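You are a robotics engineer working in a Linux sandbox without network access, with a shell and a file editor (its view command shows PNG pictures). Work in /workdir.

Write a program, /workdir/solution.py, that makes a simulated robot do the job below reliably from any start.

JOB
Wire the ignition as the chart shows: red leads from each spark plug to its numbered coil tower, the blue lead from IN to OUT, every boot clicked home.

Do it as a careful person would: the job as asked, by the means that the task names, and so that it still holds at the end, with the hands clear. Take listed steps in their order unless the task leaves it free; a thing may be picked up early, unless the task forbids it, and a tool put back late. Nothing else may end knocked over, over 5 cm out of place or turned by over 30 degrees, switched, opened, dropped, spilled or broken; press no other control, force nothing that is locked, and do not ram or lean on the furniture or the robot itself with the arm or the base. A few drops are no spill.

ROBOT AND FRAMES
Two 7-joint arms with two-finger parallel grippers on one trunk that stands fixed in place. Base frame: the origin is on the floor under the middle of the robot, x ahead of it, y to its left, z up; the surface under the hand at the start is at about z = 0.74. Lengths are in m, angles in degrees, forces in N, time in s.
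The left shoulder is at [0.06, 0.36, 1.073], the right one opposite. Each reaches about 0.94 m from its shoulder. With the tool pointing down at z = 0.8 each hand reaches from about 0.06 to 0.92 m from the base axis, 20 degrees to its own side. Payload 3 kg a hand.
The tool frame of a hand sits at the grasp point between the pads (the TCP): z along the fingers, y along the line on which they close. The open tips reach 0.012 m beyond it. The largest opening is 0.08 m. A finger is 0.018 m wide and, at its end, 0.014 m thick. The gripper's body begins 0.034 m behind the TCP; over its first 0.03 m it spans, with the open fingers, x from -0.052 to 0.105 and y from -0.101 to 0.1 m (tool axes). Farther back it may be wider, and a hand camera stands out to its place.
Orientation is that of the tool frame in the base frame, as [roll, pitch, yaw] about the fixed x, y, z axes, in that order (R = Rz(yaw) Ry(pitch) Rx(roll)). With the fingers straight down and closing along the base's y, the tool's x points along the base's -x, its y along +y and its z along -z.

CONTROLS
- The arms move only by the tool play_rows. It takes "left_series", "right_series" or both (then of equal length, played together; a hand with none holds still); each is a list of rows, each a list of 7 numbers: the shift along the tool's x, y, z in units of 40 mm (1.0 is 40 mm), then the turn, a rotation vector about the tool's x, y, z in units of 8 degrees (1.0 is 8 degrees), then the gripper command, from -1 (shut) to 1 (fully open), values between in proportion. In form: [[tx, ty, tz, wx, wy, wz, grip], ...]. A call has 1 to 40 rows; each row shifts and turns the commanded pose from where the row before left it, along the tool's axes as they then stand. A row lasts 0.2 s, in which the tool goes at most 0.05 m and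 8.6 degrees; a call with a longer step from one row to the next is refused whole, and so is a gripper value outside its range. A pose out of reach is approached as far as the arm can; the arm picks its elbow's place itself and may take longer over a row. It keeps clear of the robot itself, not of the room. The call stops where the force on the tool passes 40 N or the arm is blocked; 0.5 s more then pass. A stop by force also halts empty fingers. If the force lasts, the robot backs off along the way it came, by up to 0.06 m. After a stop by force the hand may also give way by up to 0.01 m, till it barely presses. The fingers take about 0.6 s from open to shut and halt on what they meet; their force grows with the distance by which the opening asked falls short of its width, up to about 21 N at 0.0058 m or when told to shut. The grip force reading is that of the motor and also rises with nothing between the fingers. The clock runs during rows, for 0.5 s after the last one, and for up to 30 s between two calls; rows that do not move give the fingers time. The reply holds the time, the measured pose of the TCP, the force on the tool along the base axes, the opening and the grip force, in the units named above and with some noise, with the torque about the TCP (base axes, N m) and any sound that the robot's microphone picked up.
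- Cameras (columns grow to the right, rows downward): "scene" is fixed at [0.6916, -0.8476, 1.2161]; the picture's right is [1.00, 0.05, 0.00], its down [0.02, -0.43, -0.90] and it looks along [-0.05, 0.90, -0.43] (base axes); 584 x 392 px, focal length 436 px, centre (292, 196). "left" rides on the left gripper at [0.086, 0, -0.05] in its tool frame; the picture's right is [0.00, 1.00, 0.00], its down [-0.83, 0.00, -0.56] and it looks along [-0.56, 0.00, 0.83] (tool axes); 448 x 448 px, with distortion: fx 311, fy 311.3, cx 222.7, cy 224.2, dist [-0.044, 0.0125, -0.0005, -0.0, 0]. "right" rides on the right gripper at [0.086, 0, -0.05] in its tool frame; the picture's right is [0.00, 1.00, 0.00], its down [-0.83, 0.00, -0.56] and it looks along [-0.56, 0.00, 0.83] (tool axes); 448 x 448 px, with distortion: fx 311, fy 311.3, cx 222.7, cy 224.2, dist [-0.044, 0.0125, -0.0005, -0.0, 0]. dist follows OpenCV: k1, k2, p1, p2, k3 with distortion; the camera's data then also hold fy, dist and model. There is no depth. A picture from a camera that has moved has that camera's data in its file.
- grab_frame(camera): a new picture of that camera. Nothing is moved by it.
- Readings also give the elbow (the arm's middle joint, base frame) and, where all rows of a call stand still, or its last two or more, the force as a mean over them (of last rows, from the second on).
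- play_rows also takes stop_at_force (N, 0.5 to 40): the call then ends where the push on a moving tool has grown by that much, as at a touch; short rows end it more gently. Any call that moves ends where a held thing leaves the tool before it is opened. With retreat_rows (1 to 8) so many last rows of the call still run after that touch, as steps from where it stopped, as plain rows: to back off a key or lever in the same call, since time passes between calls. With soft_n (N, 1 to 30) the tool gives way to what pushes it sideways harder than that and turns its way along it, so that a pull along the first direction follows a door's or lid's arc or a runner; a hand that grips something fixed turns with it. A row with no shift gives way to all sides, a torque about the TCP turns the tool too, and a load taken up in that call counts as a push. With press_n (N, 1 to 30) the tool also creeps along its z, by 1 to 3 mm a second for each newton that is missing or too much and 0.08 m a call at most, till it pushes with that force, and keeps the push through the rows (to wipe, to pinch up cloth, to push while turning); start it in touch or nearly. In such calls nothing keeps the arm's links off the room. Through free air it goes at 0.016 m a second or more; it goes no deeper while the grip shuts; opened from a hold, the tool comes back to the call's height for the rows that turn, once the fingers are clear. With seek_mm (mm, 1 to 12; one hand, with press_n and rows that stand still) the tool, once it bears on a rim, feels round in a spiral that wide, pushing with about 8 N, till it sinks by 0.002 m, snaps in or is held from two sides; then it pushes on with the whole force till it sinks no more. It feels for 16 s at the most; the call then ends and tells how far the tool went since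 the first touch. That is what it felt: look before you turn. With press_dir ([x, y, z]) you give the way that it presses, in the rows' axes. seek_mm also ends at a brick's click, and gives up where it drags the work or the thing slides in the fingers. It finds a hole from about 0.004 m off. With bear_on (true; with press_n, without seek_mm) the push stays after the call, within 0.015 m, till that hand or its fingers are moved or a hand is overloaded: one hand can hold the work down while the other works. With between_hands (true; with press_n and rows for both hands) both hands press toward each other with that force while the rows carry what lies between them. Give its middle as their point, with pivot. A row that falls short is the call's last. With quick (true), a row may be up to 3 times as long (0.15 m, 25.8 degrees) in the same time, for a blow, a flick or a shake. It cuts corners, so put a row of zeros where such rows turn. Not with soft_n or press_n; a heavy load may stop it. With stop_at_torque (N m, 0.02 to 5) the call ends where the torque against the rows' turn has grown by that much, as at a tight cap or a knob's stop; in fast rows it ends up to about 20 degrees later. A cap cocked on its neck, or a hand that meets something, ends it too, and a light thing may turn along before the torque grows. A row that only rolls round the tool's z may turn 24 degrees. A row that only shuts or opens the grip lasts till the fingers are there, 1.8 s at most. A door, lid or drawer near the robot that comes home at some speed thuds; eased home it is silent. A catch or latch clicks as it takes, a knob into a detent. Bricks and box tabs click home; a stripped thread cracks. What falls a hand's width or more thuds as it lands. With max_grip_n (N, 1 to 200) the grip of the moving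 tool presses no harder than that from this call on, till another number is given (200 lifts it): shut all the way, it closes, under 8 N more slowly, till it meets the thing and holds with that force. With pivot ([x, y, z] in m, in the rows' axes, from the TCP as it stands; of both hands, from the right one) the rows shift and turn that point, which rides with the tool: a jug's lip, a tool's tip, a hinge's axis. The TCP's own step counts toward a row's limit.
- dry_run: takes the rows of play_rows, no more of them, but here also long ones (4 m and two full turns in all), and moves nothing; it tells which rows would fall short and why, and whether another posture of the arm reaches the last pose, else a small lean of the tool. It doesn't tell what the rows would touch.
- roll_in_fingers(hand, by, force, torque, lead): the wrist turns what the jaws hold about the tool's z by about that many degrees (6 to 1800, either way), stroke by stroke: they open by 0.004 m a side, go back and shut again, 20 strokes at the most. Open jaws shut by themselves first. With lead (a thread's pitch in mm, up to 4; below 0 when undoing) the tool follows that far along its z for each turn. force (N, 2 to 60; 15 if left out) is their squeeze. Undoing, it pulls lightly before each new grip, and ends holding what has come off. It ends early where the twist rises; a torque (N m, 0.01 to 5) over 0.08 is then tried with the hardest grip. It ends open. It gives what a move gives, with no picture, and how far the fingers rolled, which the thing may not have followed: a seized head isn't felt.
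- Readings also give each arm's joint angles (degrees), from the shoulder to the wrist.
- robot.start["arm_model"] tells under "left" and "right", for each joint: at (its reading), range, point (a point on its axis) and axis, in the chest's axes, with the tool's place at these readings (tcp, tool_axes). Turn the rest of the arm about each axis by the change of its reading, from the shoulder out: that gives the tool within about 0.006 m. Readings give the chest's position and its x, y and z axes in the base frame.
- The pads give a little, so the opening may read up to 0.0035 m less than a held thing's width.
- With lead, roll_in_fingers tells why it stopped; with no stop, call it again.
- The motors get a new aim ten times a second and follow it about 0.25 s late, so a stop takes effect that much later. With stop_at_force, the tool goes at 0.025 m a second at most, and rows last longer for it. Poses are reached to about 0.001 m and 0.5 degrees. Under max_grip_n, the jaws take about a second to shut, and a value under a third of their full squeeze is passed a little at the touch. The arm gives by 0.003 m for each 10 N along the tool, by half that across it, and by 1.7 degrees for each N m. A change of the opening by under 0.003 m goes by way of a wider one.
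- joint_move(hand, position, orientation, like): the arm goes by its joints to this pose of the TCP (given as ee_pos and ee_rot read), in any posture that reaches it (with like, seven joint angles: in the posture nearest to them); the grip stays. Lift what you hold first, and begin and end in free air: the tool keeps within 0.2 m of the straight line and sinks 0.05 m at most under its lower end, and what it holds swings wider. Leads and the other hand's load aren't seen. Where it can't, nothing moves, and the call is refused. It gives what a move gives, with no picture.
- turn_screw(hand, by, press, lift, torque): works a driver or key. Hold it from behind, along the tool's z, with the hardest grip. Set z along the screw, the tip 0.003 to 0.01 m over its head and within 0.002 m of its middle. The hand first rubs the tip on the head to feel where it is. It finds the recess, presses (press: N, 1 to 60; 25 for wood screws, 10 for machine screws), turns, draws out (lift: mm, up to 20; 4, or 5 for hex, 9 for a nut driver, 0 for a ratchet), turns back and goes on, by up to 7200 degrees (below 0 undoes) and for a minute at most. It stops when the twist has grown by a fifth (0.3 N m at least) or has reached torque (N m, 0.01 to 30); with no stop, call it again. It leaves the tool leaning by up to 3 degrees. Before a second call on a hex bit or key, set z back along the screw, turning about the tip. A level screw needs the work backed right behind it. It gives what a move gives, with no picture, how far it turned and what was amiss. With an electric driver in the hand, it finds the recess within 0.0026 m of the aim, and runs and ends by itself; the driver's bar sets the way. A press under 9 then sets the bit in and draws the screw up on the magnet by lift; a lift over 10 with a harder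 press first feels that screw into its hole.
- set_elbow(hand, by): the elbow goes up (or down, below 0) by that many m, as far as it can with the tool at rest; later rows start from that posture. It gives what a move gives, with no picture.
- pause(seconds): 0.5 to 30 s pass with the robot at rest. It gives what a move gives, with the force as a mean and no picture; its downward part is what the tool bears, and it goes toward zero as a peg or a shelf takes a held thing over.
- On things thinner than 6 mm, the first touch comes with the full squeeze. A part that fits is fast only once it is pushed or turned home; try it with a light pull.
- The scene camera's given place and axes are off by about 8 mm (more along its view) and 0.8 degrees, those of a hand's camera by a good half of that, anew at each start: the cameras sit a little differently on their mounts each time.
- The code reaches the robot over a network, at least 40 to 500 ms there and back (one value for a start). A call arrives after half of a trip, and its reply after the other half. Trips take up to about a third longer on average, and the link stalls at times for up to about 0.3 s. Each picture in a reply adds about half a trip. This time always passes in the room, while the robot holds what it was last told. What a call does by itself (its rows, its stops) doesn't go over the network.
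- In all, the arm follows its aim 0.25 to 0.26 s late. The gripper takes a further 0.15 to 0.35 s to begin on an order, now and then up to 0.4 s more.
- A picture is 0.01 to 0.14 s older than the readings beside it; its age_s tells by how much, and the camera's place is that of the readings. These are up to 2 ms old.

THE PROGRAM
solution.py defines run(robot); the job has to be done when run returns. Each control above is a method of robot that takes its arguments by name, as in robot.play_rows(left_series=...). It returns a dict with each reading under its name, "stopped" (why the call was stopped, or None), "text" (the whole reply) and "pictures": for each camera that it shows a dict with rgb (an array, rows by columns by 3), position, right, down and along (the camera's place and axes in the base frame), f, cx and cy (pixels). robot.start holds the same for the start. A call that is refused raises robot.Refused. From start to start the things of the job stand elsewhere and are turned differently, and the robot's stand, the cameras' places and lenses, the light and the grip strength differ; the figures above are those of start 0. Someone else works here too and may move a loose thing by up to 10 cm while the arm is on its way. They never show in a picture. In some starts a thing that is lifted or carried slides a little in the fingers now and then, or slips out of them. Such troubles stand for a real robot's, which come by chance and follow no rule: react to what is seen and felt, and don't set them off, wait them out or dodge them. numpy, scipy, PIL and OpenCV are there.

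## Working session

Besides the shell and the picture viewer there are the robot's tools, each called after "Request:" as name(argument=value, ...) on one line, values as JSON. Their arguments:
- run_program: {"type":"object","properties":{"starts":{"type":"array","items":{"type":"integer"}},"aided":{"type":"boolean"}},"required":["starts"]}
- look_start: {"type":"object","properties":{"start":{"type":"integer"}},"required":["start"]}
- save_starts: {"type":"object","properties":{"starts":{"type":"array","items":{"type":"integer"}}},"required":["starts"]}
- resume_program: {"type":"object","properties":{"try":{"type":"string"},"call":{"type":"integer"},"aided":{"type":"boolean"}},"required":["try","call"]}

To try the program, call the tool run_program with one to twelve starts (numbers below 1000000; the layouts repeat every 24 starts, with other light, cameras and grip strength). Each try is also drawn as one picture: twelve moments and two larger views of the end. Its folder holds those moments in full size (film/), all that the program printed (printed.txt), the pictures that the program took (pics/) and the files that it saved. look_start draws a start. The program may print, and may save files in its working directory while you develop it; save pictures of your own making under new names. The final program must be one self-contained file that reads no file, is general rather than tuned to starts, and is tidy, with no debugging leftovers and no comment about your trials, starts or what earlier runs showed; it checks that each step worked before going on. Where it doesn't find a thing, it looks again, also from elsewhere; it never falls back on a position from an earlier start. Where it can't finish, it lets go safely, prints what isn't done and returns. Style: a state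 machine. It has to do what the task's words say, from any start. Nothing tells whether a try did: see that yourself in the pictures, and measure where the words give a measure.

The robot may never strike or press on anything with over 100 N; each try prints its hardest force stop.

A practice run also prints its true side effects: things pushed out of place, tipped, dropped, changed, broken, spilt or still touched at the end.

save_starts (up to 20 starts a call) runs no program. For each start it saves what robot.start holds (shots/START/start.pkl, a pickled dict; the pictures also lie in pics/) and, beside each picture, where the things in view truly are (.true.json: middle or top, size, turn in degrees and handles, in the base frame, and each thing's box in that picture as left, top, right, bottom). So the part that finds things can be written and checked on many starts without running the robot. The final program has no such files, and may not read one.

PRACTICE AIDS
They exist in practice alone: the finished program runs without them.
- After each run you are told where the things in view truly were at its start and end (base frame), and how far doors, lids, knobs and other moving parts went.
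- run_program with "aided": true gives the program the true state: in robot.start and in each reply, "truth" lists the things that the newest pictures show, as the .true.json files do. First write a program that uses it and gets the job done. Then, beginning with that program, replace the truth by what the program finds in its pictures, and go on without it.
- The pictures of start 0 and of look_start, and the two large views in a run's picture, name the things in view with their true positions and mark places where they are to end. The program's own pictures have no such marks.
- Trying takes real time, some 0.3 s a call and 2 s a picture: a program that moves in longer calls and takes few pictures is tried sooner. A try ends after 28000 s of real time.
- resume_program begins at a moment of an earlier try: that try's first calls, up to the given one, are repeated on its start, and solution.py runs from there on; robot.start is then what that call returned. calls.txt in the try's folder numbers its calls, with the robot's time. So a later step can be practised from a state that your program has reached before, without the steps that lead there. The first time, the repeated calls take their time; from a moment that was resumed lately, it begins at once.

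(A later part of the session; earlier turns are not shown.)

```bash
cd /workdir && ls -la . src runs && cat src/a_head.py src/b_rig.py
```

```text
.:
total 84
drwxr-xr-x  8 agent agent  4096 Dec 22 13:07 .
drwxr-xr-x 22 root  root   4096 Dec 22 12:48 ..
-rw-r--r--  1 agent agent  2151 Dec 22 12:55 geo.py
-rw-r--r--  1 agent agent  1969 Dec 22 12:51 lib0.py
-rw-r--r--  1 agent agent   462 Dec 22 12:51 mont.py
-rw-r--r--  1 agent agent  3622 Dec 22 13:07 off.py
drwxr-xr-x  2 agent agent  4096 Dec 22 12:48 pics
drwxr-xr-x 10 agent agent  4096 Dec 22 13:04 runs
-rw-r--r--  1 agent agent  2915 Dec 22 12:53 sfm.py
drwxr-xr-x 26 agent agent  4096 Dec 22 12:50 shots
-rw-r--r--  1 agent agent 11919 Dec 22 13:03 solution.py
drwxr-xr-x  2 agent agent  4096 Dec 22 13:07 src
-rw-r--r--  1 agent agent   895 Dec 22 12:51 st.py
drwxr-xr-x  3 agent agent  4096 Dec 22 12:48 start0
-rw-r--r--  1 agent agent  1296 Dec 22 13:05 t_cal.py
-rw-r--r--  1 agent agent   618 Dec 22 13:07 t_leads.py
drwxr-xr-x  2 agent agent  4096 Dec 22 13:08 v
-rw-r--r--  1 agent agent   920 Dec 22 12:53 vl.py

runs:
total 40
drwxr-xr-x 10 agent agent 4096 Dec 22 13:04 .
drwxr-xr-x  8 agent agent 4096 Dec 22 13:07 ..
drwxr-xr-x  4 agent agent 4096 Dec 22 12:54 003_start1
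drwxr-xr-x  4 agent agent 4096 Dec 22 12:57 004_start1
drwxr-xr-x  4 agent agent 4096 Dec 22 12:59 005_start1
drwxr-xr-x  4 agent agent 4096 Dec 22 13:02 006_start1
drwxr-xr-x  4 agent agent 4096 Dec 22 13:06 007_start0
drwxr-xr-x  4 agent agent 4096 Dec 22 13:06 007_start15
drwxr-xr-x  4 agent agent 4096 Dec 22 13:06 007_start4
drwxr-xr-x  4 agent agent 4096 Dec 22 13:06 007_start8

src:
total 56
drwxr-xr-x 2 agent agent  4096 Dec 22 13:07 .
drwxr-xr-x 8 agent agent  4096 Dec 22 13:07 ..
-rw-r--r-- 1 agent agent   489 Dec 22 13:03 a_head.py
-rw-r--r-- 1 agent agent  8907 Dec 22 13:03 b_rig.py
-rw-r--r-- 1 agent agent  6866 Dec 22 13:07 c_board.py
-rw-r--r-- 1 agent agent 15519 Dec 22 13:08 d_leads.py
-rw-r--r-- 1 agent agent  1324 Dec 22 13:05 dev.py
-rw-r--r-- 1 agent agent  1175 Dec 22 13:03 x_collect.py
"""Wire an ignition board: red leads from spark plugs to like-numbered towers, blue from IN to OUT."""

from dataclasses import dataclass, field
from itertools import combinations, permutations, product

import cv2
import numpy as np
from scipy import ndimage
from scipy.optimize import least_squares
from scipy.spatial import cKDTree
from scipy.spatial.transform import Rotation

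HANDS = ("left", "right")
SIDE = {"left": 1.0, "right": -1.0}
UP = np.array([0.0, 0.0, 1.0])
TABLE_Z = 0.74


# ----------------------------------------------------------------------------- poses and cameras
# A pose is [x, y, z, yaw, tilt, roll]: yaw is the heading in which the hand's camera looks,
# tilt leans the wrist back from that heading, roll leans it to the right.

def unit(v):
    return v / (np.linalg.norm(v, axis=-1, keepdims=True) + 1e-12)


def wrap(degrees):
    return (degrees + 180.0) % 360.0 - 180.0


def heading(yaw, pitch=0.0):
    yaw, pitch = np.radians(yaw), np.radians(pitch)
    return np.array([np.cos(yaw) * np.cos(pitch), np.sin(yaw) * np.cos(pitch), np.sin(pitch)])


def yaw_of(v):
    return np.degrees(np.arctan2(v[..., 1], v[..., 0]))


def pose_at(point, yaw=0.0, tilt=0.0, roll=0.0):
    return np.array([*point, yaw, tilt, roll], float)


def shifted(pose, by):
    return np.concatenate([pose[:3] + by, pose[3:]])


def axes_of(pose):
    turn = Rotation.from_euler("ZXY", [pose[3], pose[5], -pose[4]], degrees=True)
    return turn.as_matrix() * [-1.0, 1.0, -1.0]


NOMINAL_EYE = np.array([0.086, 0.0, -0.0505])


def pose_looking_at(target, distance, yaw, tilt):
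    """The pose whose camera has the target in the middle of its picture."""
    axes = axes_of(pose_at(target, yaw, tilt))
    eye = target - distance * heading(yaw, tilt - 56.0)
    return pose_at(eye - axes @ NOMINAL_EYE, yaw, tilt)


class Camera:
    """A hand camera: its lens, and its mount on the tool with the correction found for it."""

    def __init__(self, picture, tool_axes):
        self.lens = np.array([[picture["f"], 0, picture["cx"]],
                              [0, picture.get("fy", picture["f"]), picture["cy"]], [0, 0, 1.0]])
        self.size = picture["rgb"].shape[1::-1]
        self.maps = cv2.initUndistortRectifyMap(self.lens, np.array(picture.get("dist", np.zeros(5))),
                                                None, self.lens, self.size, cv2.CV_32FC1)
        given = np.array([picture["right"], picture["down"], picture["along"]]).T
        self.nominal_axes = Rotation.from_matrix(tool_axes.T @ given).as_matrix()
        self.correct(np.zeros(6))

    def correct(self, correction):
        self.correction = np.array(correction)
        self.eye = NOMINAL_EYE + correction[:3]
        self.axes = self.nominal_axes @ Rotation.from_rotvec(correction[3:]).as_matrix()

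    def pixels(self, tool_points):
        local = (tool_points - self.eye) @ self.axes @ self.lens.T
        return local[..., :2] / local[..., 2:]

    def free_of_fingers(self, gap):
        """Mask of the pixels that the fingers don't hide."""
        mask = np.ones(self.size[::-1], np.uint8)
        for side in (-1, 1):
            for sections in (((0.013, 0.016), (-0.010, 0.019)), ((-0.007, 0.019), (-0.036, 0.034))):
                corners = np.array([[x, side * (gap / 2 + y), z] for z, thick in sections
                                    for x in (-0.012, 0.012) for y in (-0.001, thick)])
                cv2.fillConvexPoly(mask, cv2.convexHull(self.pixels(corners).astype(np.int32)), 0)
        return cv2.erode(mask, np.ones((5, 5), np.uint8))


class View:
    """One undistorted picture with the tool's place when it was taken."""

    def __init__(self, camera, rgb, tcp, tool_axes, gap):
        self.camera, self.tcp, self.tool_axes, self.gap = camera, tcp, tool_axes, gap
        self.rgb = cv2.remap(np.asarray(rgb, np.float32), *camera.maps, cv2.INTER_LINEAR)

    @property
    def eye(self):
        return self.tcp + self.tool_axes @ self.camera.eye

    @property
    def matrix(self):
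        return self.camera.lens @ (self.tool_axes @ self.camera.axes).T

    def pixels(self, points):
        local = (points - self.eye) @ self.matrix.T
        return local[..., :2] / np.maximum(local[..., 2:], 1e-4)

    def rays(self, pixels):
        ones = np.ones(pixels.shape[:-1] + (1,))
        return np.concatenate([pixels, ones], -1) @ np.linalg.inv(self.matrix).T

    def on_plane(self, image, origin, per_column, per_row, size):
        """The image as it falls on a plane, sampled on a grid of (columns, rows)."""
        homography = self.matrix @ np.array([per_column, per_row, origin - self.eye]).T
        return cv2.warpPerspective(image, homography, size, flags=cv2.INTER_LINEAR | cv2.WARP_INVERSE_MAP)


# ----------------------------------------------------------------------------- the arms

class Rig:
    """Moves the hands through poses and keeps the newest readings."""

    def __init__(self, robot):
        self.robot = robot
        self.reading = robot.start
        self.sounds = []
        self.aim = {hand: np.zeros(6) for hand in HANDS}
        self.aim = {hand: self.pose(hand) for hand in HANDS}
        self.opening = {hand: self.gap(hand) for hand in HANDS}
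        self.cameras = {hand: Camera(self.picture(hand), self.tool_axes(hand)) for hand in HANDS}

    def tcp(self, hand):
        return np.array(self.reading[hand + "_ee_pos"], float)

    def tool_axes(self, hand):
        return Rotation.from_euler("xyz", self.reading[hand + "_ee_rot"], degrees=True).as_matrix()

    def pose(self, hand):
        turn = Rotation.from_matrix(self.tool_axes(hand) * [-1.0, 1.0, -1.0])
        yaw, roll, pitch = turn.as_euler("ZXY", degrees=True)
        near = self.aim[hand][3]
        return pose_at(self.tcp(hand), near + wrap(yaw - near), -pitch, roll)

    def gap(self, hand):
        return float(self.reading[hand + "_finger_gap"])

    def force(self, hand):
        return np.array(self.reading[hand + "_ft_force"], float)

    def note(self, reply):
        self.reading = reply
        if reply.get("heard"):
            self.sounds.append(str(reply["heard"]))
        return reply

    def picture(self, hand):
        return self.robot.grab_frame(camera=hand)["pictures"][hand]

    def look(self, hand):
        return View(self.cameras[hand], self.picture(hand)["rgb"], self.tcp(hand), self.tool_axes(hand),
                    self.gap(hand))

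    def wait(self, seconds=0.5):
        return self.note(self.robot.pause(seconds=seconds))

    def rows(self, hand, poses):
        grip = float(np.clip(self.opening[hand] / 0.04 - 1, -1, 1))
        rows = []
        for a, b in zip([self.aim[hand], *poses], poses):
            axes = axes_of(a)
            turn = Rotation.from_matrix(axes.T @ axes_of(b)).as_rotvec(degrees=True)
            rows.append([*(axes.T @ (b[:3] - a[:3]) / 0.04).tolist(), *(turn / 8).tolist(), grip])
        return rows

    def timetable(self, routes, step):
        """Each hand's route of poses, cut into the same number of short steps."""
        knots, marks = {}, {}
        for hand, route in routes.items():
            knots[hand] = np.array([self.aim[hand], *route])
            legs = np.diff(knots[hand], axis=0)
            turn = np.linalg.norm(legs[:, 3:], axis=1) + 0.4 * np.abs(legs[:, 3:5]).min(axis=1)
            spans = np.maximum(np.linalg.norm(legs[:, :3], axis=1) / step, turn / 8.0)
            marks[hand] = np.concatenate([[0.0], np.cumsum(spans + 1e-6)])
        count = int(np.ceil(max(m[-1] for m in marks.values())))
        speeds = np.array([0.4, *[1.0] * (count - 1), 0.6, 0.25] if count > 2 else [1.0] * count)
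        progress = np.cumsum(speeds) / speeds.sum()
        return {hand: list(np.array([np.interp(progress * marks[hand][-1], marks[hand], column)
                                     for column in knots[hand].T]).T) for hand in routes}

    def move_both(self, routes, step=0.045, rest=0, **options):
        """Follow the routes and rest for so many rows; False if the robot stopped on the way."""
        plan = {hand: poses + poses[-1:] * rest for hand, poses in self.timetable(routes, step).items()}
        for first in range(0, len(next(iter(plan.values()))), 40):
            part = {hand: poses[first:first + 40] for hand, poses in plan.items()}
            series = {hand + "_series": self.rows(hand, poses) for hand, poses in part.items()}
            stopped = self.note(self.robot.play_rows(**series, **options))["stopped"]
            arrived = not stopped
            for hand, poses in part.items():
                nearest = min(reversed(poses), key=lambda pose: self.miss(hand, pose))
                self.aim[hand] = nearest if stopped else poses[-1]
                if stopped or self.miss(hand, poses[-1]) > 0.025:
                    self.aim[hand] = self.pose(hand)
                    arrived = False
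            if not arrived:
                return False
        return True

    def move(self, hand, *route, **options):
        return self.move_both({hand: route}, **options)

    def miss(self, hand, pose):
        turn = Rotation.from_matrix(axes_of(pose).T @ self.tool_axes(hand)).magnitude()
        return np.linalg.norm(self.tcp(hand) - pose[:3]) + 0.15 * turn

    def set_opening(self, hand, width):
        self.opening[hand] = width
        self.move(hand, self.aim[hand])
        return self.gap(hand)
```

```bash
cd /workdir && cat src/c_board.py src/x_collect.py src/dev.py
```

```text
# ----------------------------------------------------------------------------- the board
# Board frame: x into the blocks from their front face, y to the left from the first plug, z as the base's.

POST_Y = np.array([0.0, -0.060, -0.120, -0.180, -0.250, -0.295, -0.340, -0.385, -0.430, -0.515])
PLUGS, TOWERS, IN, OUT = (0, 1, 2, 3), (4, 5, 6, 7), 8, 9
POST_Z = TABLE_Z + 0.055
BLOCK_TOP_Z = TABLE_Z + 0.1004
PLATE_Y = (-0.587, 0.062)
TABLE_FRONT, TABLE_Y = -0.300, (-0.85, 0.35)
HOME = 0.0365  # from the front face to the middle of a seated boot
NUMERAL_PIXEL = 0.0005
NUMERAL_MIDDLE = {"front": (0.0, TABLE_Z + 0.0823), "top": (0.0179, BLOCK_TOP_Z)}
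NUMERAL_INK = np.array([[0.5, -0.7], [0.4, 0.0], [-0.4, 0.5], [-0.5, 0.2]]) / 1000  # left and up, of 1 to 4


@dataclass
class Board:
    x: float
    y: float
    yaw: float
    tower_of: tuple = TOWERS

    @property
    def axes(self):
        return np.array([heading(self.yaw), heading(self.yaw + 90), UP]).T

    def to_base(self, local):
        return np.asarray(local) @ self.axes.T + [self.x, self.y, 0.0]

    def to_local(self, points):
        return (points - np.array([self.x, self.y, 0.0])) @ self.axes

    def before_post(self, post, distance):
        return self.to_base([-distance, POST_Y[post], POST_Z])

    def pairs(self):
        return [*zip(PLUGS, self.tower_of), (IN, OUT)]

    def numeral(self, post, face):
        """Where the middle of the ink of a post's numeral is."""
        left, up = NUMERAL_INK[post if post in PLUGS else self.tower_of.index(post)]
        x, z = NUMERAL_MIDDLE[face]
        return self.to_base([x + up * (face == "top"), POST_Y[post] + left, z + up * (face == "front")])


@dataclass
class Numeral:
    point: np.ndarray
    shape: np.ndarray


def find_numerals(view, middle, left, up, extent, light):
    """Numerals, light on dark or dark on light, on a piece of a plane."""
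    size = tuple(int(e / NUMERAL_PIXEL) for e in extent)
    corner = middle + (left * extent[0] + up * extent[1]) / 2
    grid = (corner, -left * NUMERAL_PIXEL, -up * NUMERAL_PIXEL, size)
    grey = cv2.GaussianBlur(view.on_plane(view.rgb.mean(axis=2), *grid), (0, 0), 1.0)
    clear = view.on_plane(view.camera.free_of_fingers(view.gap).astype(np.float32), *grid) > 0.99
    kernel = cv2.getStructuringElement(cv2.MORPH_RECT, (51, 1))
    ground = cv2.morphologyEx(grey, cv2.MORPH_OPEN if light else cv2.MORPH_CLOSE, kernel)
    ink = np.abs(grey - ground)
    peak = cv2.dilate(ink, np.ones((13, 21), np.uint8))
    inked = (ink > 0.5 * peak) & (ink > 0.2 * np.maximum(grey, ground) + 4)
    count, labels, boxes, _ = cv2.connectedComponentsWithStats(inked.astype(np.uint8))
    found = []
    for label in range(1, count):
        x, y, width, height, area = boxes[label]
        around = np.s_[max(y - 3, 0):y + height + 3, max(x - 3, 0):x + width + 3]
        inside = x > 0 and y > 0 and x + width < size[0] and y + height < size[1]
        if not (inside and 26 <= width <= 44 and 40 <= height <= 54 and area > 350 and clear[around].all()):
            continue
        near = cv2.dilate((labels == label).astype(np.uint8), np.ones((5, 5), np.uint8))
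        weight = (np.clip(ink / (peak + 1e-3) * 2.5 - 0.75, 0, 1) * near).astype(np.float32)
        row, column = ndimage.center_of_mass(weight)
        shape = cv2.getRectSubPix(cv2.GaussianBlur(weight, (0, 0), 1.5), (48, 60), (column, row)).ravel()
        found.append(Numeral(corner + grid[1] * column + grid[2] * row, unit(shape - shape.mean())))
    return found


def find_row(view, posts):
    """The four numerals on top of a block, from left to right, or None."""
    found = find_numerals(view, np.array([0.84, 0.0, BLOCK_TOP_Z]), heading(90), heading(0), (0.9, 0.24),
                          light=posts == TOWERS)
    found.sort(key=lambda numeral: -numeral.point[1])
    along = POST_Y[list(posts)] - POST_Y[list(posts)].mean()

    def misfit(row):
        points = np.array([numeral.point for numeral in row])
        stretch = along @ points / (along @ along)
        uneven = np.abs(points - points.mean(axis=0) - np.outer(along, stretch)).max()
        return uneven + 0.01 * abs(np.linalg.norm(stretch) - 1)

    best = min(combinations(found, 4), key=misfit, default=None)
    return best if best and misfit(best) < 0.002 else None


def board_from_rows(plugs, towers):
    """A first estimate of the board, with each plug matched to the tower that bears its numeral."""
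    points = np.array([numeral.point for numeral in (*plugs, *towers)])
    order = max(permutations(range(4)), key=lambda p: sum(plugs[i].shape @ towers[k].shape for i, k in enumerate(p)))
    board = Board(0.0, 0.0, yaw_of(points[0] - points[3] + points[4] - points[7]) - 90,
                  tuple(TOWERS[k] for k in order))
    offsets = points - [board.numeral(post, "top") for post in PLUGS + TOWERS]
    board.x, board.y = offsets.mean(axis=0)[:2]
    alike = min(plugs[i].shape @ towers[k].shape for i, k in enumerate(order))
    return board if np.abs(offsets - offsets.mean(axis=0)).max() < 0.025 and alike > 0.7 else None


def sight_numerals(board, views):
    """(view, post, face, pixel) for each numeral that the views show."""
    sightings = []
    ahead, left, _ = board.axes.T
    for view, post, face in product(views, PLUGS + TOWERS, NUMERAL_MIDDLE):
        expected = board.numeral(post, face)
        normal, up = (UP, ahead) if face == "top" else (-ahead, UP)
        if unit(view.eye - expected) @ normal < 0.35:
            continue
        found = find_numerals(view, expected, left, up, (0.06, 0.07), light=post in TOWERS)
        if found:
            nearest = min(found, key=lambda numeral: np.linalg.norm(numeral.point - expected))
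            sightings.append((view, post, face, view.pixels(nearest.point)))
    return sightings


def calibrate(board, cameras, views):
    """Fit the board's place and both cameras' mounts to the numerals; True if they agree."""
    def residuals(values):
        board.x, board.y, board.yaw = values[0], values[1], np.degrees(values[2])
        for camera, correction in zip(cameras, values[3:].reshape(-1, 6)):
            camera.correct(correction)
        misses = [view.pixels(board.numeral(post, face)) - pixel for view, post, face, pixel in sightings]
        return np.concatenate([*misses, 0.3 * values[3:] / np.tile([0.005] * 3 + [0.006] * 3, 2)])

    values = np.concatenate([[board.x, board.y, np.radians(board.yaw)], *[c.correction for c in cameras]])
    for scale in (3.0, 0.5):
        sightings = sight_numerals(board, views)
        values = least_squares(residuals, values, loss="soft_l1", f_scale=scale, x_scale=0.003).x
    good = np.linalg.norm(residuals(values)[:2 * len(sightings)].reshape(-1, 2), axis=1) < 1.2
    return all(sum(ok for ok, s in zip(good, sightings) if s[0].camera is camera) >= 20 for camera in cameras)

def run(robot):
    rig = Rig(robot)
    robot.grab_frame(camera='scene')
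    def sp(y, steep):
        return pose_looking_at(np.array([0.675, y, TABLE_Z]), 0.37, 0, -22) if steep else pose_looking_at(np.array([0.665, y, TABLE_Z]), 0.39, 0, 2)
    robot.mark('survey')
    for i, (yl, yr) in enumerate([(0.40, -0.08), (0.28, -0.20), (0.16, -0.32), (0.04, -0.44)]):
        ok = rig.move_both({'left': [sp(yl, i % 2 == 0)], 'right': [sp(yr, i % 2 == 0)]}, rest=2)
        print(ok, [np.round(rig.pose(h) - rig.aim[h], 4) for h in HANDS])
        for h in HANDS: rig.look(h)
        rig.wait(); print(ok, [np.round(rig.pose(h) - rig.aim[h], 4) for h in HANDS])
    for h, o in (('right', 'left'), ('left', 'right')):
        robot.mark('cal' + h)
        rig.move(o, pose_at([0.45, 0.42 * SIDE[o], 1.02]))
        for yaw, tilt, d in [(0, 0, 0.24), (-40, 12, 0.23), (0, 30, 0.21), (35, 14, 0.23)]:
            ok = rig.move(h, pose_looking_at(np.array([0.83, 0.115 * SIDE[h], 0.84]), d, yaw * SIDE[h], tilt), rest=2)
            print(ok, np.round(rig.pose(h) - rig.aim[h], 4))
            rig.look(h)
            rig.wait(); print(ok, np.round(rig.pose(h) - rig.aim[h], 4))


import pickle as _pk, time as _tm
class _Rec:
    def __init__(s, robot):
        s._r = robot; s.start = robot.start; s.Refused = robot.Refused; s.log = []; s.truth = None
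        s._add('start', {}, robot.start)
    def _add(s, name, k, rep):
        d = {a: b for a, b in rep.items() if a not in ('pictures', 'text')}
        d['pictures'] = {c: dict(p, rgb=cv2.imencode('.jpg', np.ascontiguousarray(p['rgb'][..., ::-1]), [cv2.IMWRITE_JPEG_QUALITY, 96, cv2.IMWRITE_JPEG_SAMPLING_FACTOR, cv2.IMWRITE_JPEG_SAMPLING_FACTOR_444])[1].tobytes()) for c, p in rep.get('pictures', {}).items()}
        d['extra'] = [l for l in rep.get('text', '').split('\n') if not l.startswith(('left_', 'right_', 'chest', 't:', 'left joints', 'right joints', 'taken'))]
        if rep.get('truth') is not None: s.truth = rep['truth']
        s.log.append((name, k, d))
    def mark(s, tag, data=None):
        s.log.append(('mark', tag, data))
    def __getattr__(s, name):
        f = getattr(s._r, name)
        def g(**k):
            rep = f(**k); s._add(name, k, rep); return rep
        return g
_run = run
def run(robot):
    global REC
    REC = r = _Rec(robot); t = _tm.time()
    try: _run(r)
    finally:
        _pk.dump(r.log, open('log.pkl', 'wb'))
        print('real', round(_tm.time() - t), 'cpu', round(_tm.process_time()))
```

```bash
cd /workdir && cat src/d_leads.py
```

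```text
# ----------------------------------------------------------------------------- seeing the leads

BOOT_HALF, BOOT_RADIUS = 0.024, 0.0087
BOOT_PROFILE = ([-0.024, -0.012, 0.024], [0.0048, BOOT_RADIUS, BOOT_RADIUS])
CABLE_RADIUS = {"red": 0.0035, "blue": 0.0025}
CABLE_LENGTH = {"red": 0.40, "blue": 0.29}
LEAD_COUNT = {"red": 4, "blue": 1}
LENGTH_SLACK, LENGTH_SCATTER = 0.036, 0.007
TRACE_STEP = 0.006
VOXEL = 0.002


@dataclass(eq=False)
class Boot:
    colour: str  # of its lead
    middle: np.ndarray
    axis: np.ndarray  # toward the mouth
    score: float = 0.0  # how well it is seen
    post: int = None

    @property
    def tail(self):
        return self.middle - BOOT_HALF * self.axis

    @property
    def yaw(self):
        return yaw_of(self.axis)

    @property
    def pitch(self):
        return np.degrees(np.arcsin(self.axis[2]))

    def spine(self):
        return self.middle + np.outer(np.linspace(-0.016, 0.018, 7), self.axis)


@dataclass(eq=False)
class Lead:
    ends: tuple
    path: np.ndarray  # from the tail of the first end to that of the second
    cost: float

    @property
    def colour(self):
        return self.ends[0].colour

    def starting_at(self, boot):
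        return self if boot is self.ends[0] else Lead(self.ends[::-1], self.path[::-1], self.cost)


def ramp(values, low, high):
    return np.clip((values - low) / (high - low), 0.0, 1.0).astype(np.float32)


def sample(image, pixels):
    flat = pixels.reshape(-1, pixels.shape[-2], 2).astype(np.float32)
    return cv2.remap(image, flat, None, cv2.INTER_LINEAR).reshape(pixels.shape[:-1] + image.shape[2:])


class Colours:
    """What each pixel of a view shows: red, blue, black rubber or ground."""

    def __init__(self, view, board):
        self.view = view
        columns, rows = np.meshgrid(*map(np.arange, view.camera.size))
        rays = view.rays(np.stack([columns, rows], -1).astype(float))
        self.depth = np.clip((TABLE_Z - view.eye[2]) / np.minimum(rays[..., 2], -1e-3), 0.0, 2.0)
        x, y, _ = np.moveaxis(board.to_local(view.eye + rays * self.depth[..., None]), -1, 0)
        on_board = (x > -0.004) & (y > PLATE_Y[0] - 0.01 - 2 * x) & (y < PLATE_Y[1] + 0.01 + 2 * x)
        self.valid = view.camera.free_of_fingers(view.gap).astype(np.float32)
        on_table = ((x > TABLE_FRONT + 0.003) & (x < 0.25) & (y > TABLE_Y[0] + 0.004) & (y < TABLE_Y[1] - 0.004)
                    & ~on_board & (self.valid > 0))
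        ground = view.rgb[on_table] if on_table.sum() > 2000 else view.rgb.reshape(-1, 3)
        balanced = cv2.GaussianBlur(view.rgb, (0, 0), 0.6) / np.percentile(ground[::7], 65, axis=0).astype(np.float32)
        r, g, b = np.moveaxis(balanced + 1e-3, -1, 0)
        red = ramp((r - np.maximum(g, b)) / (r + 0.05), 0.2, 0.55)
        blue = ramp((b - r) / (b + 0.25), 0.2, 0.5)
        span = int(np.clip(0.03 * view.camera.lens[0, 0] / (view.eye[2] - TABLE_Z), 25, 120))
        lit = np.clip(cv2.morphologyEx(r, cv2.MORPH_CLOSE, np.ones((span, span), np.uint8)), 0.45, 1.1)
        dark = ramp(r / lit, 0.72, 0.42) * (1 - red) * (1 - blue)
        glint = cv2.getStructuringElement(cv2.MORPH_ELLIPSE, (span // 10 * 2 + 1,) * 2)
        dark = np.minimum(cv2.morphologyEx(dark, cv2.MORPH_CLOSE, glint), np.maximum(dark, ramp(b / r, 1.05, 1.2)))
        self.cable = {"red": red * self.valid, "blue": blue * self.valid}
        self.other = {"red": np.maximum(blue, dark * on_table), "blue": np.maximum(red, dark * on_table)}
        # Channels: it is a boot, it may be or hide one, it is in view.
        self.rubber = {"red": np.dstack([dark * on_table, np.clip(dark + red + blue, 0, 1), np.ones_like(r)]),
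                       "blue": np.dstack([blue, np.clip(dark * on_table + red + blue, 0, 1), np.ones_like(r)])}
        for layers in self.rubber.values():
            layers *= self.valid[..., None]

    def cable_cost(self, colour):
        """Channels: how far from the middle of a cable, from 0 to 1, and the pixel's weight."""
        fine = (cv2.resize(self.cable[colour], None, fx=2, fy=2) > 0.5).astype(np.uint8)
        inward = cv2.distanceTransform(fine, cv2.DIST_L2, 5) - cv2.distanceTransform(1 - fine, cv2.DIST_L2, 5)
        metres = cv2.resize(inward, self.view.camera.size) / 2 * self.depth / self.view.camera.lens[0, 0]
        cost = ramp(CABLE_RADIUS[colour] - metres, 0.0003, 0.006)
        cost = np.minimum(cost, 1 - 0.55 * self.other[colour])
        weight = self.valid * ramp(self.depth, 0.9, 0.3)
        return np.dstack([cost * weight, weight])


class Volume:
    """The weighted mean, over views, of a picture's value at each place over the table."""

    def __init__(self, board, views, images, unseen, height):
        self.board = board
        self.corner = np.array([TABLE_FRONT - 0.16, TABLE_Y[0] - 0.04, TABLE_Z - 0.024])
        size = (int(-self.corner[0] / VOXEL) + 10, int((TABLE_Y[1] - TABLE_Y[0] + 0.08) / VOXEL))
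        ahead, left, _ = board.axes.T * VOXEL
        layers = []
        for level in range(int((height + 0.024) / VOXEL)):
            origin = board.to_base(self.corner + UP * VOXEL * level)
            total = sum(view.on_plane(image, origin, ahead, left, size) for view, image in zip(views, images))
            layers.append((total[..., 0] + 0.15 * unseen) / (total[..., 1] + 0.15))
        self.values, self.unseen = np.array(layers), unseen

    def at(self, points):
        index = (self.board.to_local(points) - self.corner) / VOXEL
        return ndimage.map_coordinates(self.values, index.T[::-1], order=1, cval=self.unseen)

    def point(self, index):
        return self.board.to_base(self.corner + index[..., ::-1] * VOXEL)


def boot_scores(shots, colour, middles, axes):
    """How well boots at these places and along these axes explain the pictures; about 1 at best."""
    stations = np.linspace(-0.021, 0.021, 8)
    radii = np.interp(stations, *BOOT_PROFILE)[:, None]
    axes, middles = axes[:, None], middles[:, None]
    spine = middles + axes * stations[:, None]
    stub = middles - axes * np.array([0.028, 0.032, 0.036])[:, None]
    total, weight = 0.0, 0.25
    for shot in shots:
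        view = shot.view
        sight = unit(middles - view.eye)
        across = unit(np.cross(axes, sight))
        onward = np.cross(sight, across)
        rim = unit(onward - axes * (onward * axes).sum(-1, keepdims=True))
        arc = np.radians([-50.0, -17.0, 17.0, 50.0])[:, None]
        lip = middles + axes * BOOT_HALF + (rim * np.cos(arc) + across * np.sin(arc)) * (BOOT_RADIUS - 0.0005)
        outline = np.concatenate([spine + across * radii, spine - across * radii, lip], axis=1)
        outward = np.concatenate([across.repeat(8, 1), -across.repeat(8, 1), onward.repeat(4, 1)], axis=1)
        inner = sample(shot.rubber[colour], view.pixels(np.concatenate([outline - 0.0018 * outward, spine], 1)))
        outer = sample(shot.rubber[colour], view.pixels(outline + 0.0018 * outward))
        cable = sample(shot.cable[colour], view.pixels(stub)).mean(axis=1)
        body = (inner[..., 0] + inner[..., 1] - inner[..., 2]).mean(axis=1) - 0.7 * outer[..., 0].mean(axis=1)
        total = total + 0.8 * body + 0.3 * cable
        weight = weight + inner[..., 2].mean(axis=1)
    return total / weight + np.zeros(len(middles))


def search_boot(shots, boot, spread, rounds):
    """A narrowing random search round a boot; spread is for x, y, z, yaw and pitch."""
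    random = np.random.default_rng(0)
    best, scatter = np.array([*boot.middle, boot.yaw, boot.pitch]), np.diag(np.square(spread))
    for _ in range(rounds):
        trials = random.multivariate_normal(best, scatter, 80)
        trials[0] = best
        floor = TABLE_Z + BOOT_RADIUS + 0.016 * np.abs(np.sin(np.radians(trials[:, 4])))
        trials[:, 2] = np.maximum(trials[:, 2], floor)
        scores = boot_scores(shots, boot.colour, trials[:, :3], heading(trials[:, 3], trials[:, 4]).T)
        top = np.argsort(-scores)[:10]
        scatter = 0.2 * scatter + 0.8 * (trials[top] - best).T @ (trials[top] - best) / len(top)
        best = trials[top[:5]].mean(axis=0)
    return Boot(boot.colour, best[:3], heading(best[3], best[4]), float(scores[top[:5]].mean()))


def refine_boot(shots, boot):
    """The best fit near a boot: flat on the table, unless a raised one fits clearly better."""
    shots = [shot for shot in shots if sample(shot.valid, shot.view.pixels(boot.spine())).any()]
    lying = Boot(boot.colour, np.array([*boot.middle[:2], TABLE_Z + BOOT_RADIUS]), heading(boot.yaw))
    lying = search_boot(shots, lying, [0.004, 0.004, 0.0, 12.0, 0.0], 7)
    if lying.score > 0.88:
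        return lying
    raised = search_boot(shots, boot, [0.004, 0.004, 0.005, 12.0, 14.0], 12)
    return raised if raised.score > lying.score + 0.05 else lying


def find_boots(board, shots, colour, seated):
    """The loose boots of one colour of lead."""
    images = []
    for shot in shots:
        core = cv2.blur(shot.rubber[colour], (7, 7))
        images.append(np.dstack([core[..., 0] + core[..., 1] - core[..., 2], core[..., 2]]))
    volume = Volume(board, [shot.view for shot in shots], images, -1.0, 0.10)
    values = volume.values[::2, ::2, ::2]
    peaks = np.argwhere((values == ndimage.maximum_filter(values, 5)) & (values > 0.3))
    peaks = peaks[np.argsort(-values[tuple(peaks.T)])]
    yaws, pitches, slides = (grid.ravel() for grid in np.meshgrid(
        np.arange(0, 360, 15), [-55, -25, 0, 25], [-0.016, -0.008, 0.0, 0.008]))
    axes = heading(yaws, pitches).T
    found, tried = [], []
    for point in volume.point(2 * peaks):
        point[2] = max(point[2], TABLE_Z + BOOT_RADIUS)
        taken = [boot.spine() for boot in found + seated if boot.score > 0.7] + tried
        if board.to_local(point)[0] > -0.006 or any(np.linalg.norm(t - point, axis=1).min() < 0.011 for t in taken):
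            continue
        tried.append(point[None])
        middles = point + axes * slides[:, None]
        first = np.argmax(boot_scores(shots, colour, middles, axes))
        found.append(refine_boot(shots, Boot(colour, middles[first], axes[first])))
        if len(tried) >= 40:
            break
    boots = []
    for boot in sorted(found, key=lambda b: -b.score):
        apart = all(np.sort(cKDTree(other.spine()).query(boot.spine())[0])[2] > 0.012 for other in boots + seated)
        if boot.score > 0.42 and apart:
            boots.append(boot)
    return boots


def follow_cable(volume, start, ends):
    """The best course of a whole cable from a boot to each of the other boots, and to none of them."""
    length = CABLE_LENGTH[start.colour]
    sideways, upward = (grid.ravel() for grid in np.meshgrid(
        [-0.42, -0.26, -0.14, -0.06, 0.0, 0.06, 0.14, 0.26, 0.42], [-0.28, -0.1, 0.0, 0.1, 0.28]))
    bending = 3.0 * sideways ** 2 + 5.0 * upward ** 2
    floor = TABLE_Z + CABLE_RADIUS[start.colour]
    paths, ways, costs = start.tail[None, None], -start.axis[None], np.zeros(1)
    leads = {}
    for step in range(1, int((length + LENGTH_SLACK) / TRACE_STEP)):
        level = unit(np.cross(UP + 1e-3, ways))
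        options = unit(ways[:, None] + level[:, None] * sideways[:, None]
                       + np.cross(ways, level)[:, None] * upward[:, None])
        points = (paths[:, -1:] + TRACE_STEP * options).reshape(-1, 3)
        over_table = volume.board.to_local(points)[:, 0] > TABLE_FRONT
        points[over_table, 2] = np.maximum(points[over_table, 2], floor)
        totals = (costs[:, None] + bending).ravel() + volume.at(points)
        keep = np.argsort(totals)
        keep = keep[totals[keep] < totals[keep[0]] + 6.0]
        options = unit(points[keep] - paths[keep // len(bending), -1])
        chosen = first_in_cells(np.hstack([points[keep] / 0.002, options / 0.2]), 1)
        chosen = chosen[first_in_cells(points[keep][chosen] / 0.008, 14)][:260]
        keep = keep[chosen]
        paths = np.concatenate([paths[keep // len(bending)], points[keep, None]], axis=1)
        ways, costs = options[chosen], totals[keep]
        if step * TRACE_STEP < length - LENGTH_SLACK:
            continue
        for end in ends:
            ahead = end.tail - paths[:, -1]
            left_over = ahead @ end.axis
            aside = np.linalg.norm(ahead - np.outer(left_over, end.axis), axis=1)
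            whole = step * TRACE_STEP + left_over
            closing = (costs * length / np.maximum(whole, 0.1) + (aside / 0.004) ** 2 + 8 * (1 - ways @ end.axis)
                       + ((whole - length) / LENGTH_SCATTER) ** 2 + 1e3 * (np.abs(left_over - 0.004) > 0.005))
            best = np.argmin(closing)
            if closing[best] < (leads[end].cost if end in leads else 60.0):
                leads[end] = Lead((start, end), np.vstack([paths[best], end.tail]), float(closing[best]))
        if step == round(length / TRACE_STEP):
            for k in first_in_cells(paths[:, -1] / 0.03, 1)[:3]:
                unseen = Boot(start.colour, paths[k, -1] + BOOT_HALF * ways[k], ways[k])
                leads[unseen] = Lead((start, unseen), paths[k], float(costs[k]) + 9.0)
    return list(leads.values())


def first_in_cells(coordinates, count):
    """Indices, in order, of the first so many rows that fall into each unit cell."""
    keys = np.floor(coordinates).astype(np.int64) @ (1021 ** np.arange(coordinates.shape[1]))
    order = np.argsort(keys, kind="stable")
    rank = np.arange(len(keys)) - np.searchsorted(keys[order], keys[order])
    return np.sort(order[rank < count])


def pair_up(candidates, count, seated):
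    """The sets of leads that share no boot and take in all seated ones: (cost, leads), best first."""
    trees = [cKDTree(lead.path) for lead in candidates]
    clash = np.zeros((len(candidates),) * 2)
    for (i, a), (k, b) in combinations(enumerate(candidates), 2):
        shared = ramp(trees[i].query(b.path)[0], 0.0055, 0.0035).sum()
        clash[i, k] = np.inf if set(a.ends) & set(b.ends) else 0.5 * shared
    sets = [(0.0, ())]
    for _ in range(count):
        sets = [(cost + candidates[k].cost + clash[list(chosen), k].sum(), chosen + (k,)) for cost, chosen in sets
                for k in range(chosen[-1] + 1 if chosen else 0, len(candidates))]
        sets = sorted(s for s in sets if np.isfinite(s[0]))[:3000]
    answers = [(cost, [candidates[k] for k in chosen]) for cost, chosen in sets]
    return [(cost, leads) for cost, leads in answers if set(seated) <= {end for lead in leads for end in lead.ends}]


def find_leads(board, shots, colour, filled):
    """The leads of one colour, each with the margin by which its two ends are known to belong together."""
    seated = [Boot(colour, board.before_post(post, HOME), heading(board.yaw), 1.0, post)
              for post in filled if (post >= IN) == (colour == "blue")]
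    boots = seated + find_boots(board, shots, colour, seated)[:2 * LEAD_COUNT[colour] + 2 - len(seated)]
    volume = Volume(board, [shot.view for shot in shots], [shot.cable_cost(colour) for shot in shots], 0.6, 0.17)
    best = {}
    for boot in boots:
        for lead in follow_cable(volume, boot, [end for end in boots if end is not boot]):
            key = frozenset(lead.ends)
            if key not in best or lead.cost < best[key].cost:
                best[key] = lead
    answers = pair_up(sorted(best.values(), key=lambda lead: lead.cost), LEAD_COUNT[colour], seated)
    if not answers:
        return []
    cost, leads = answers[0]
    return [(lead, next((other - cost for other, rest in answers if lead not in rest), 99.0)) for lead in leads]
```

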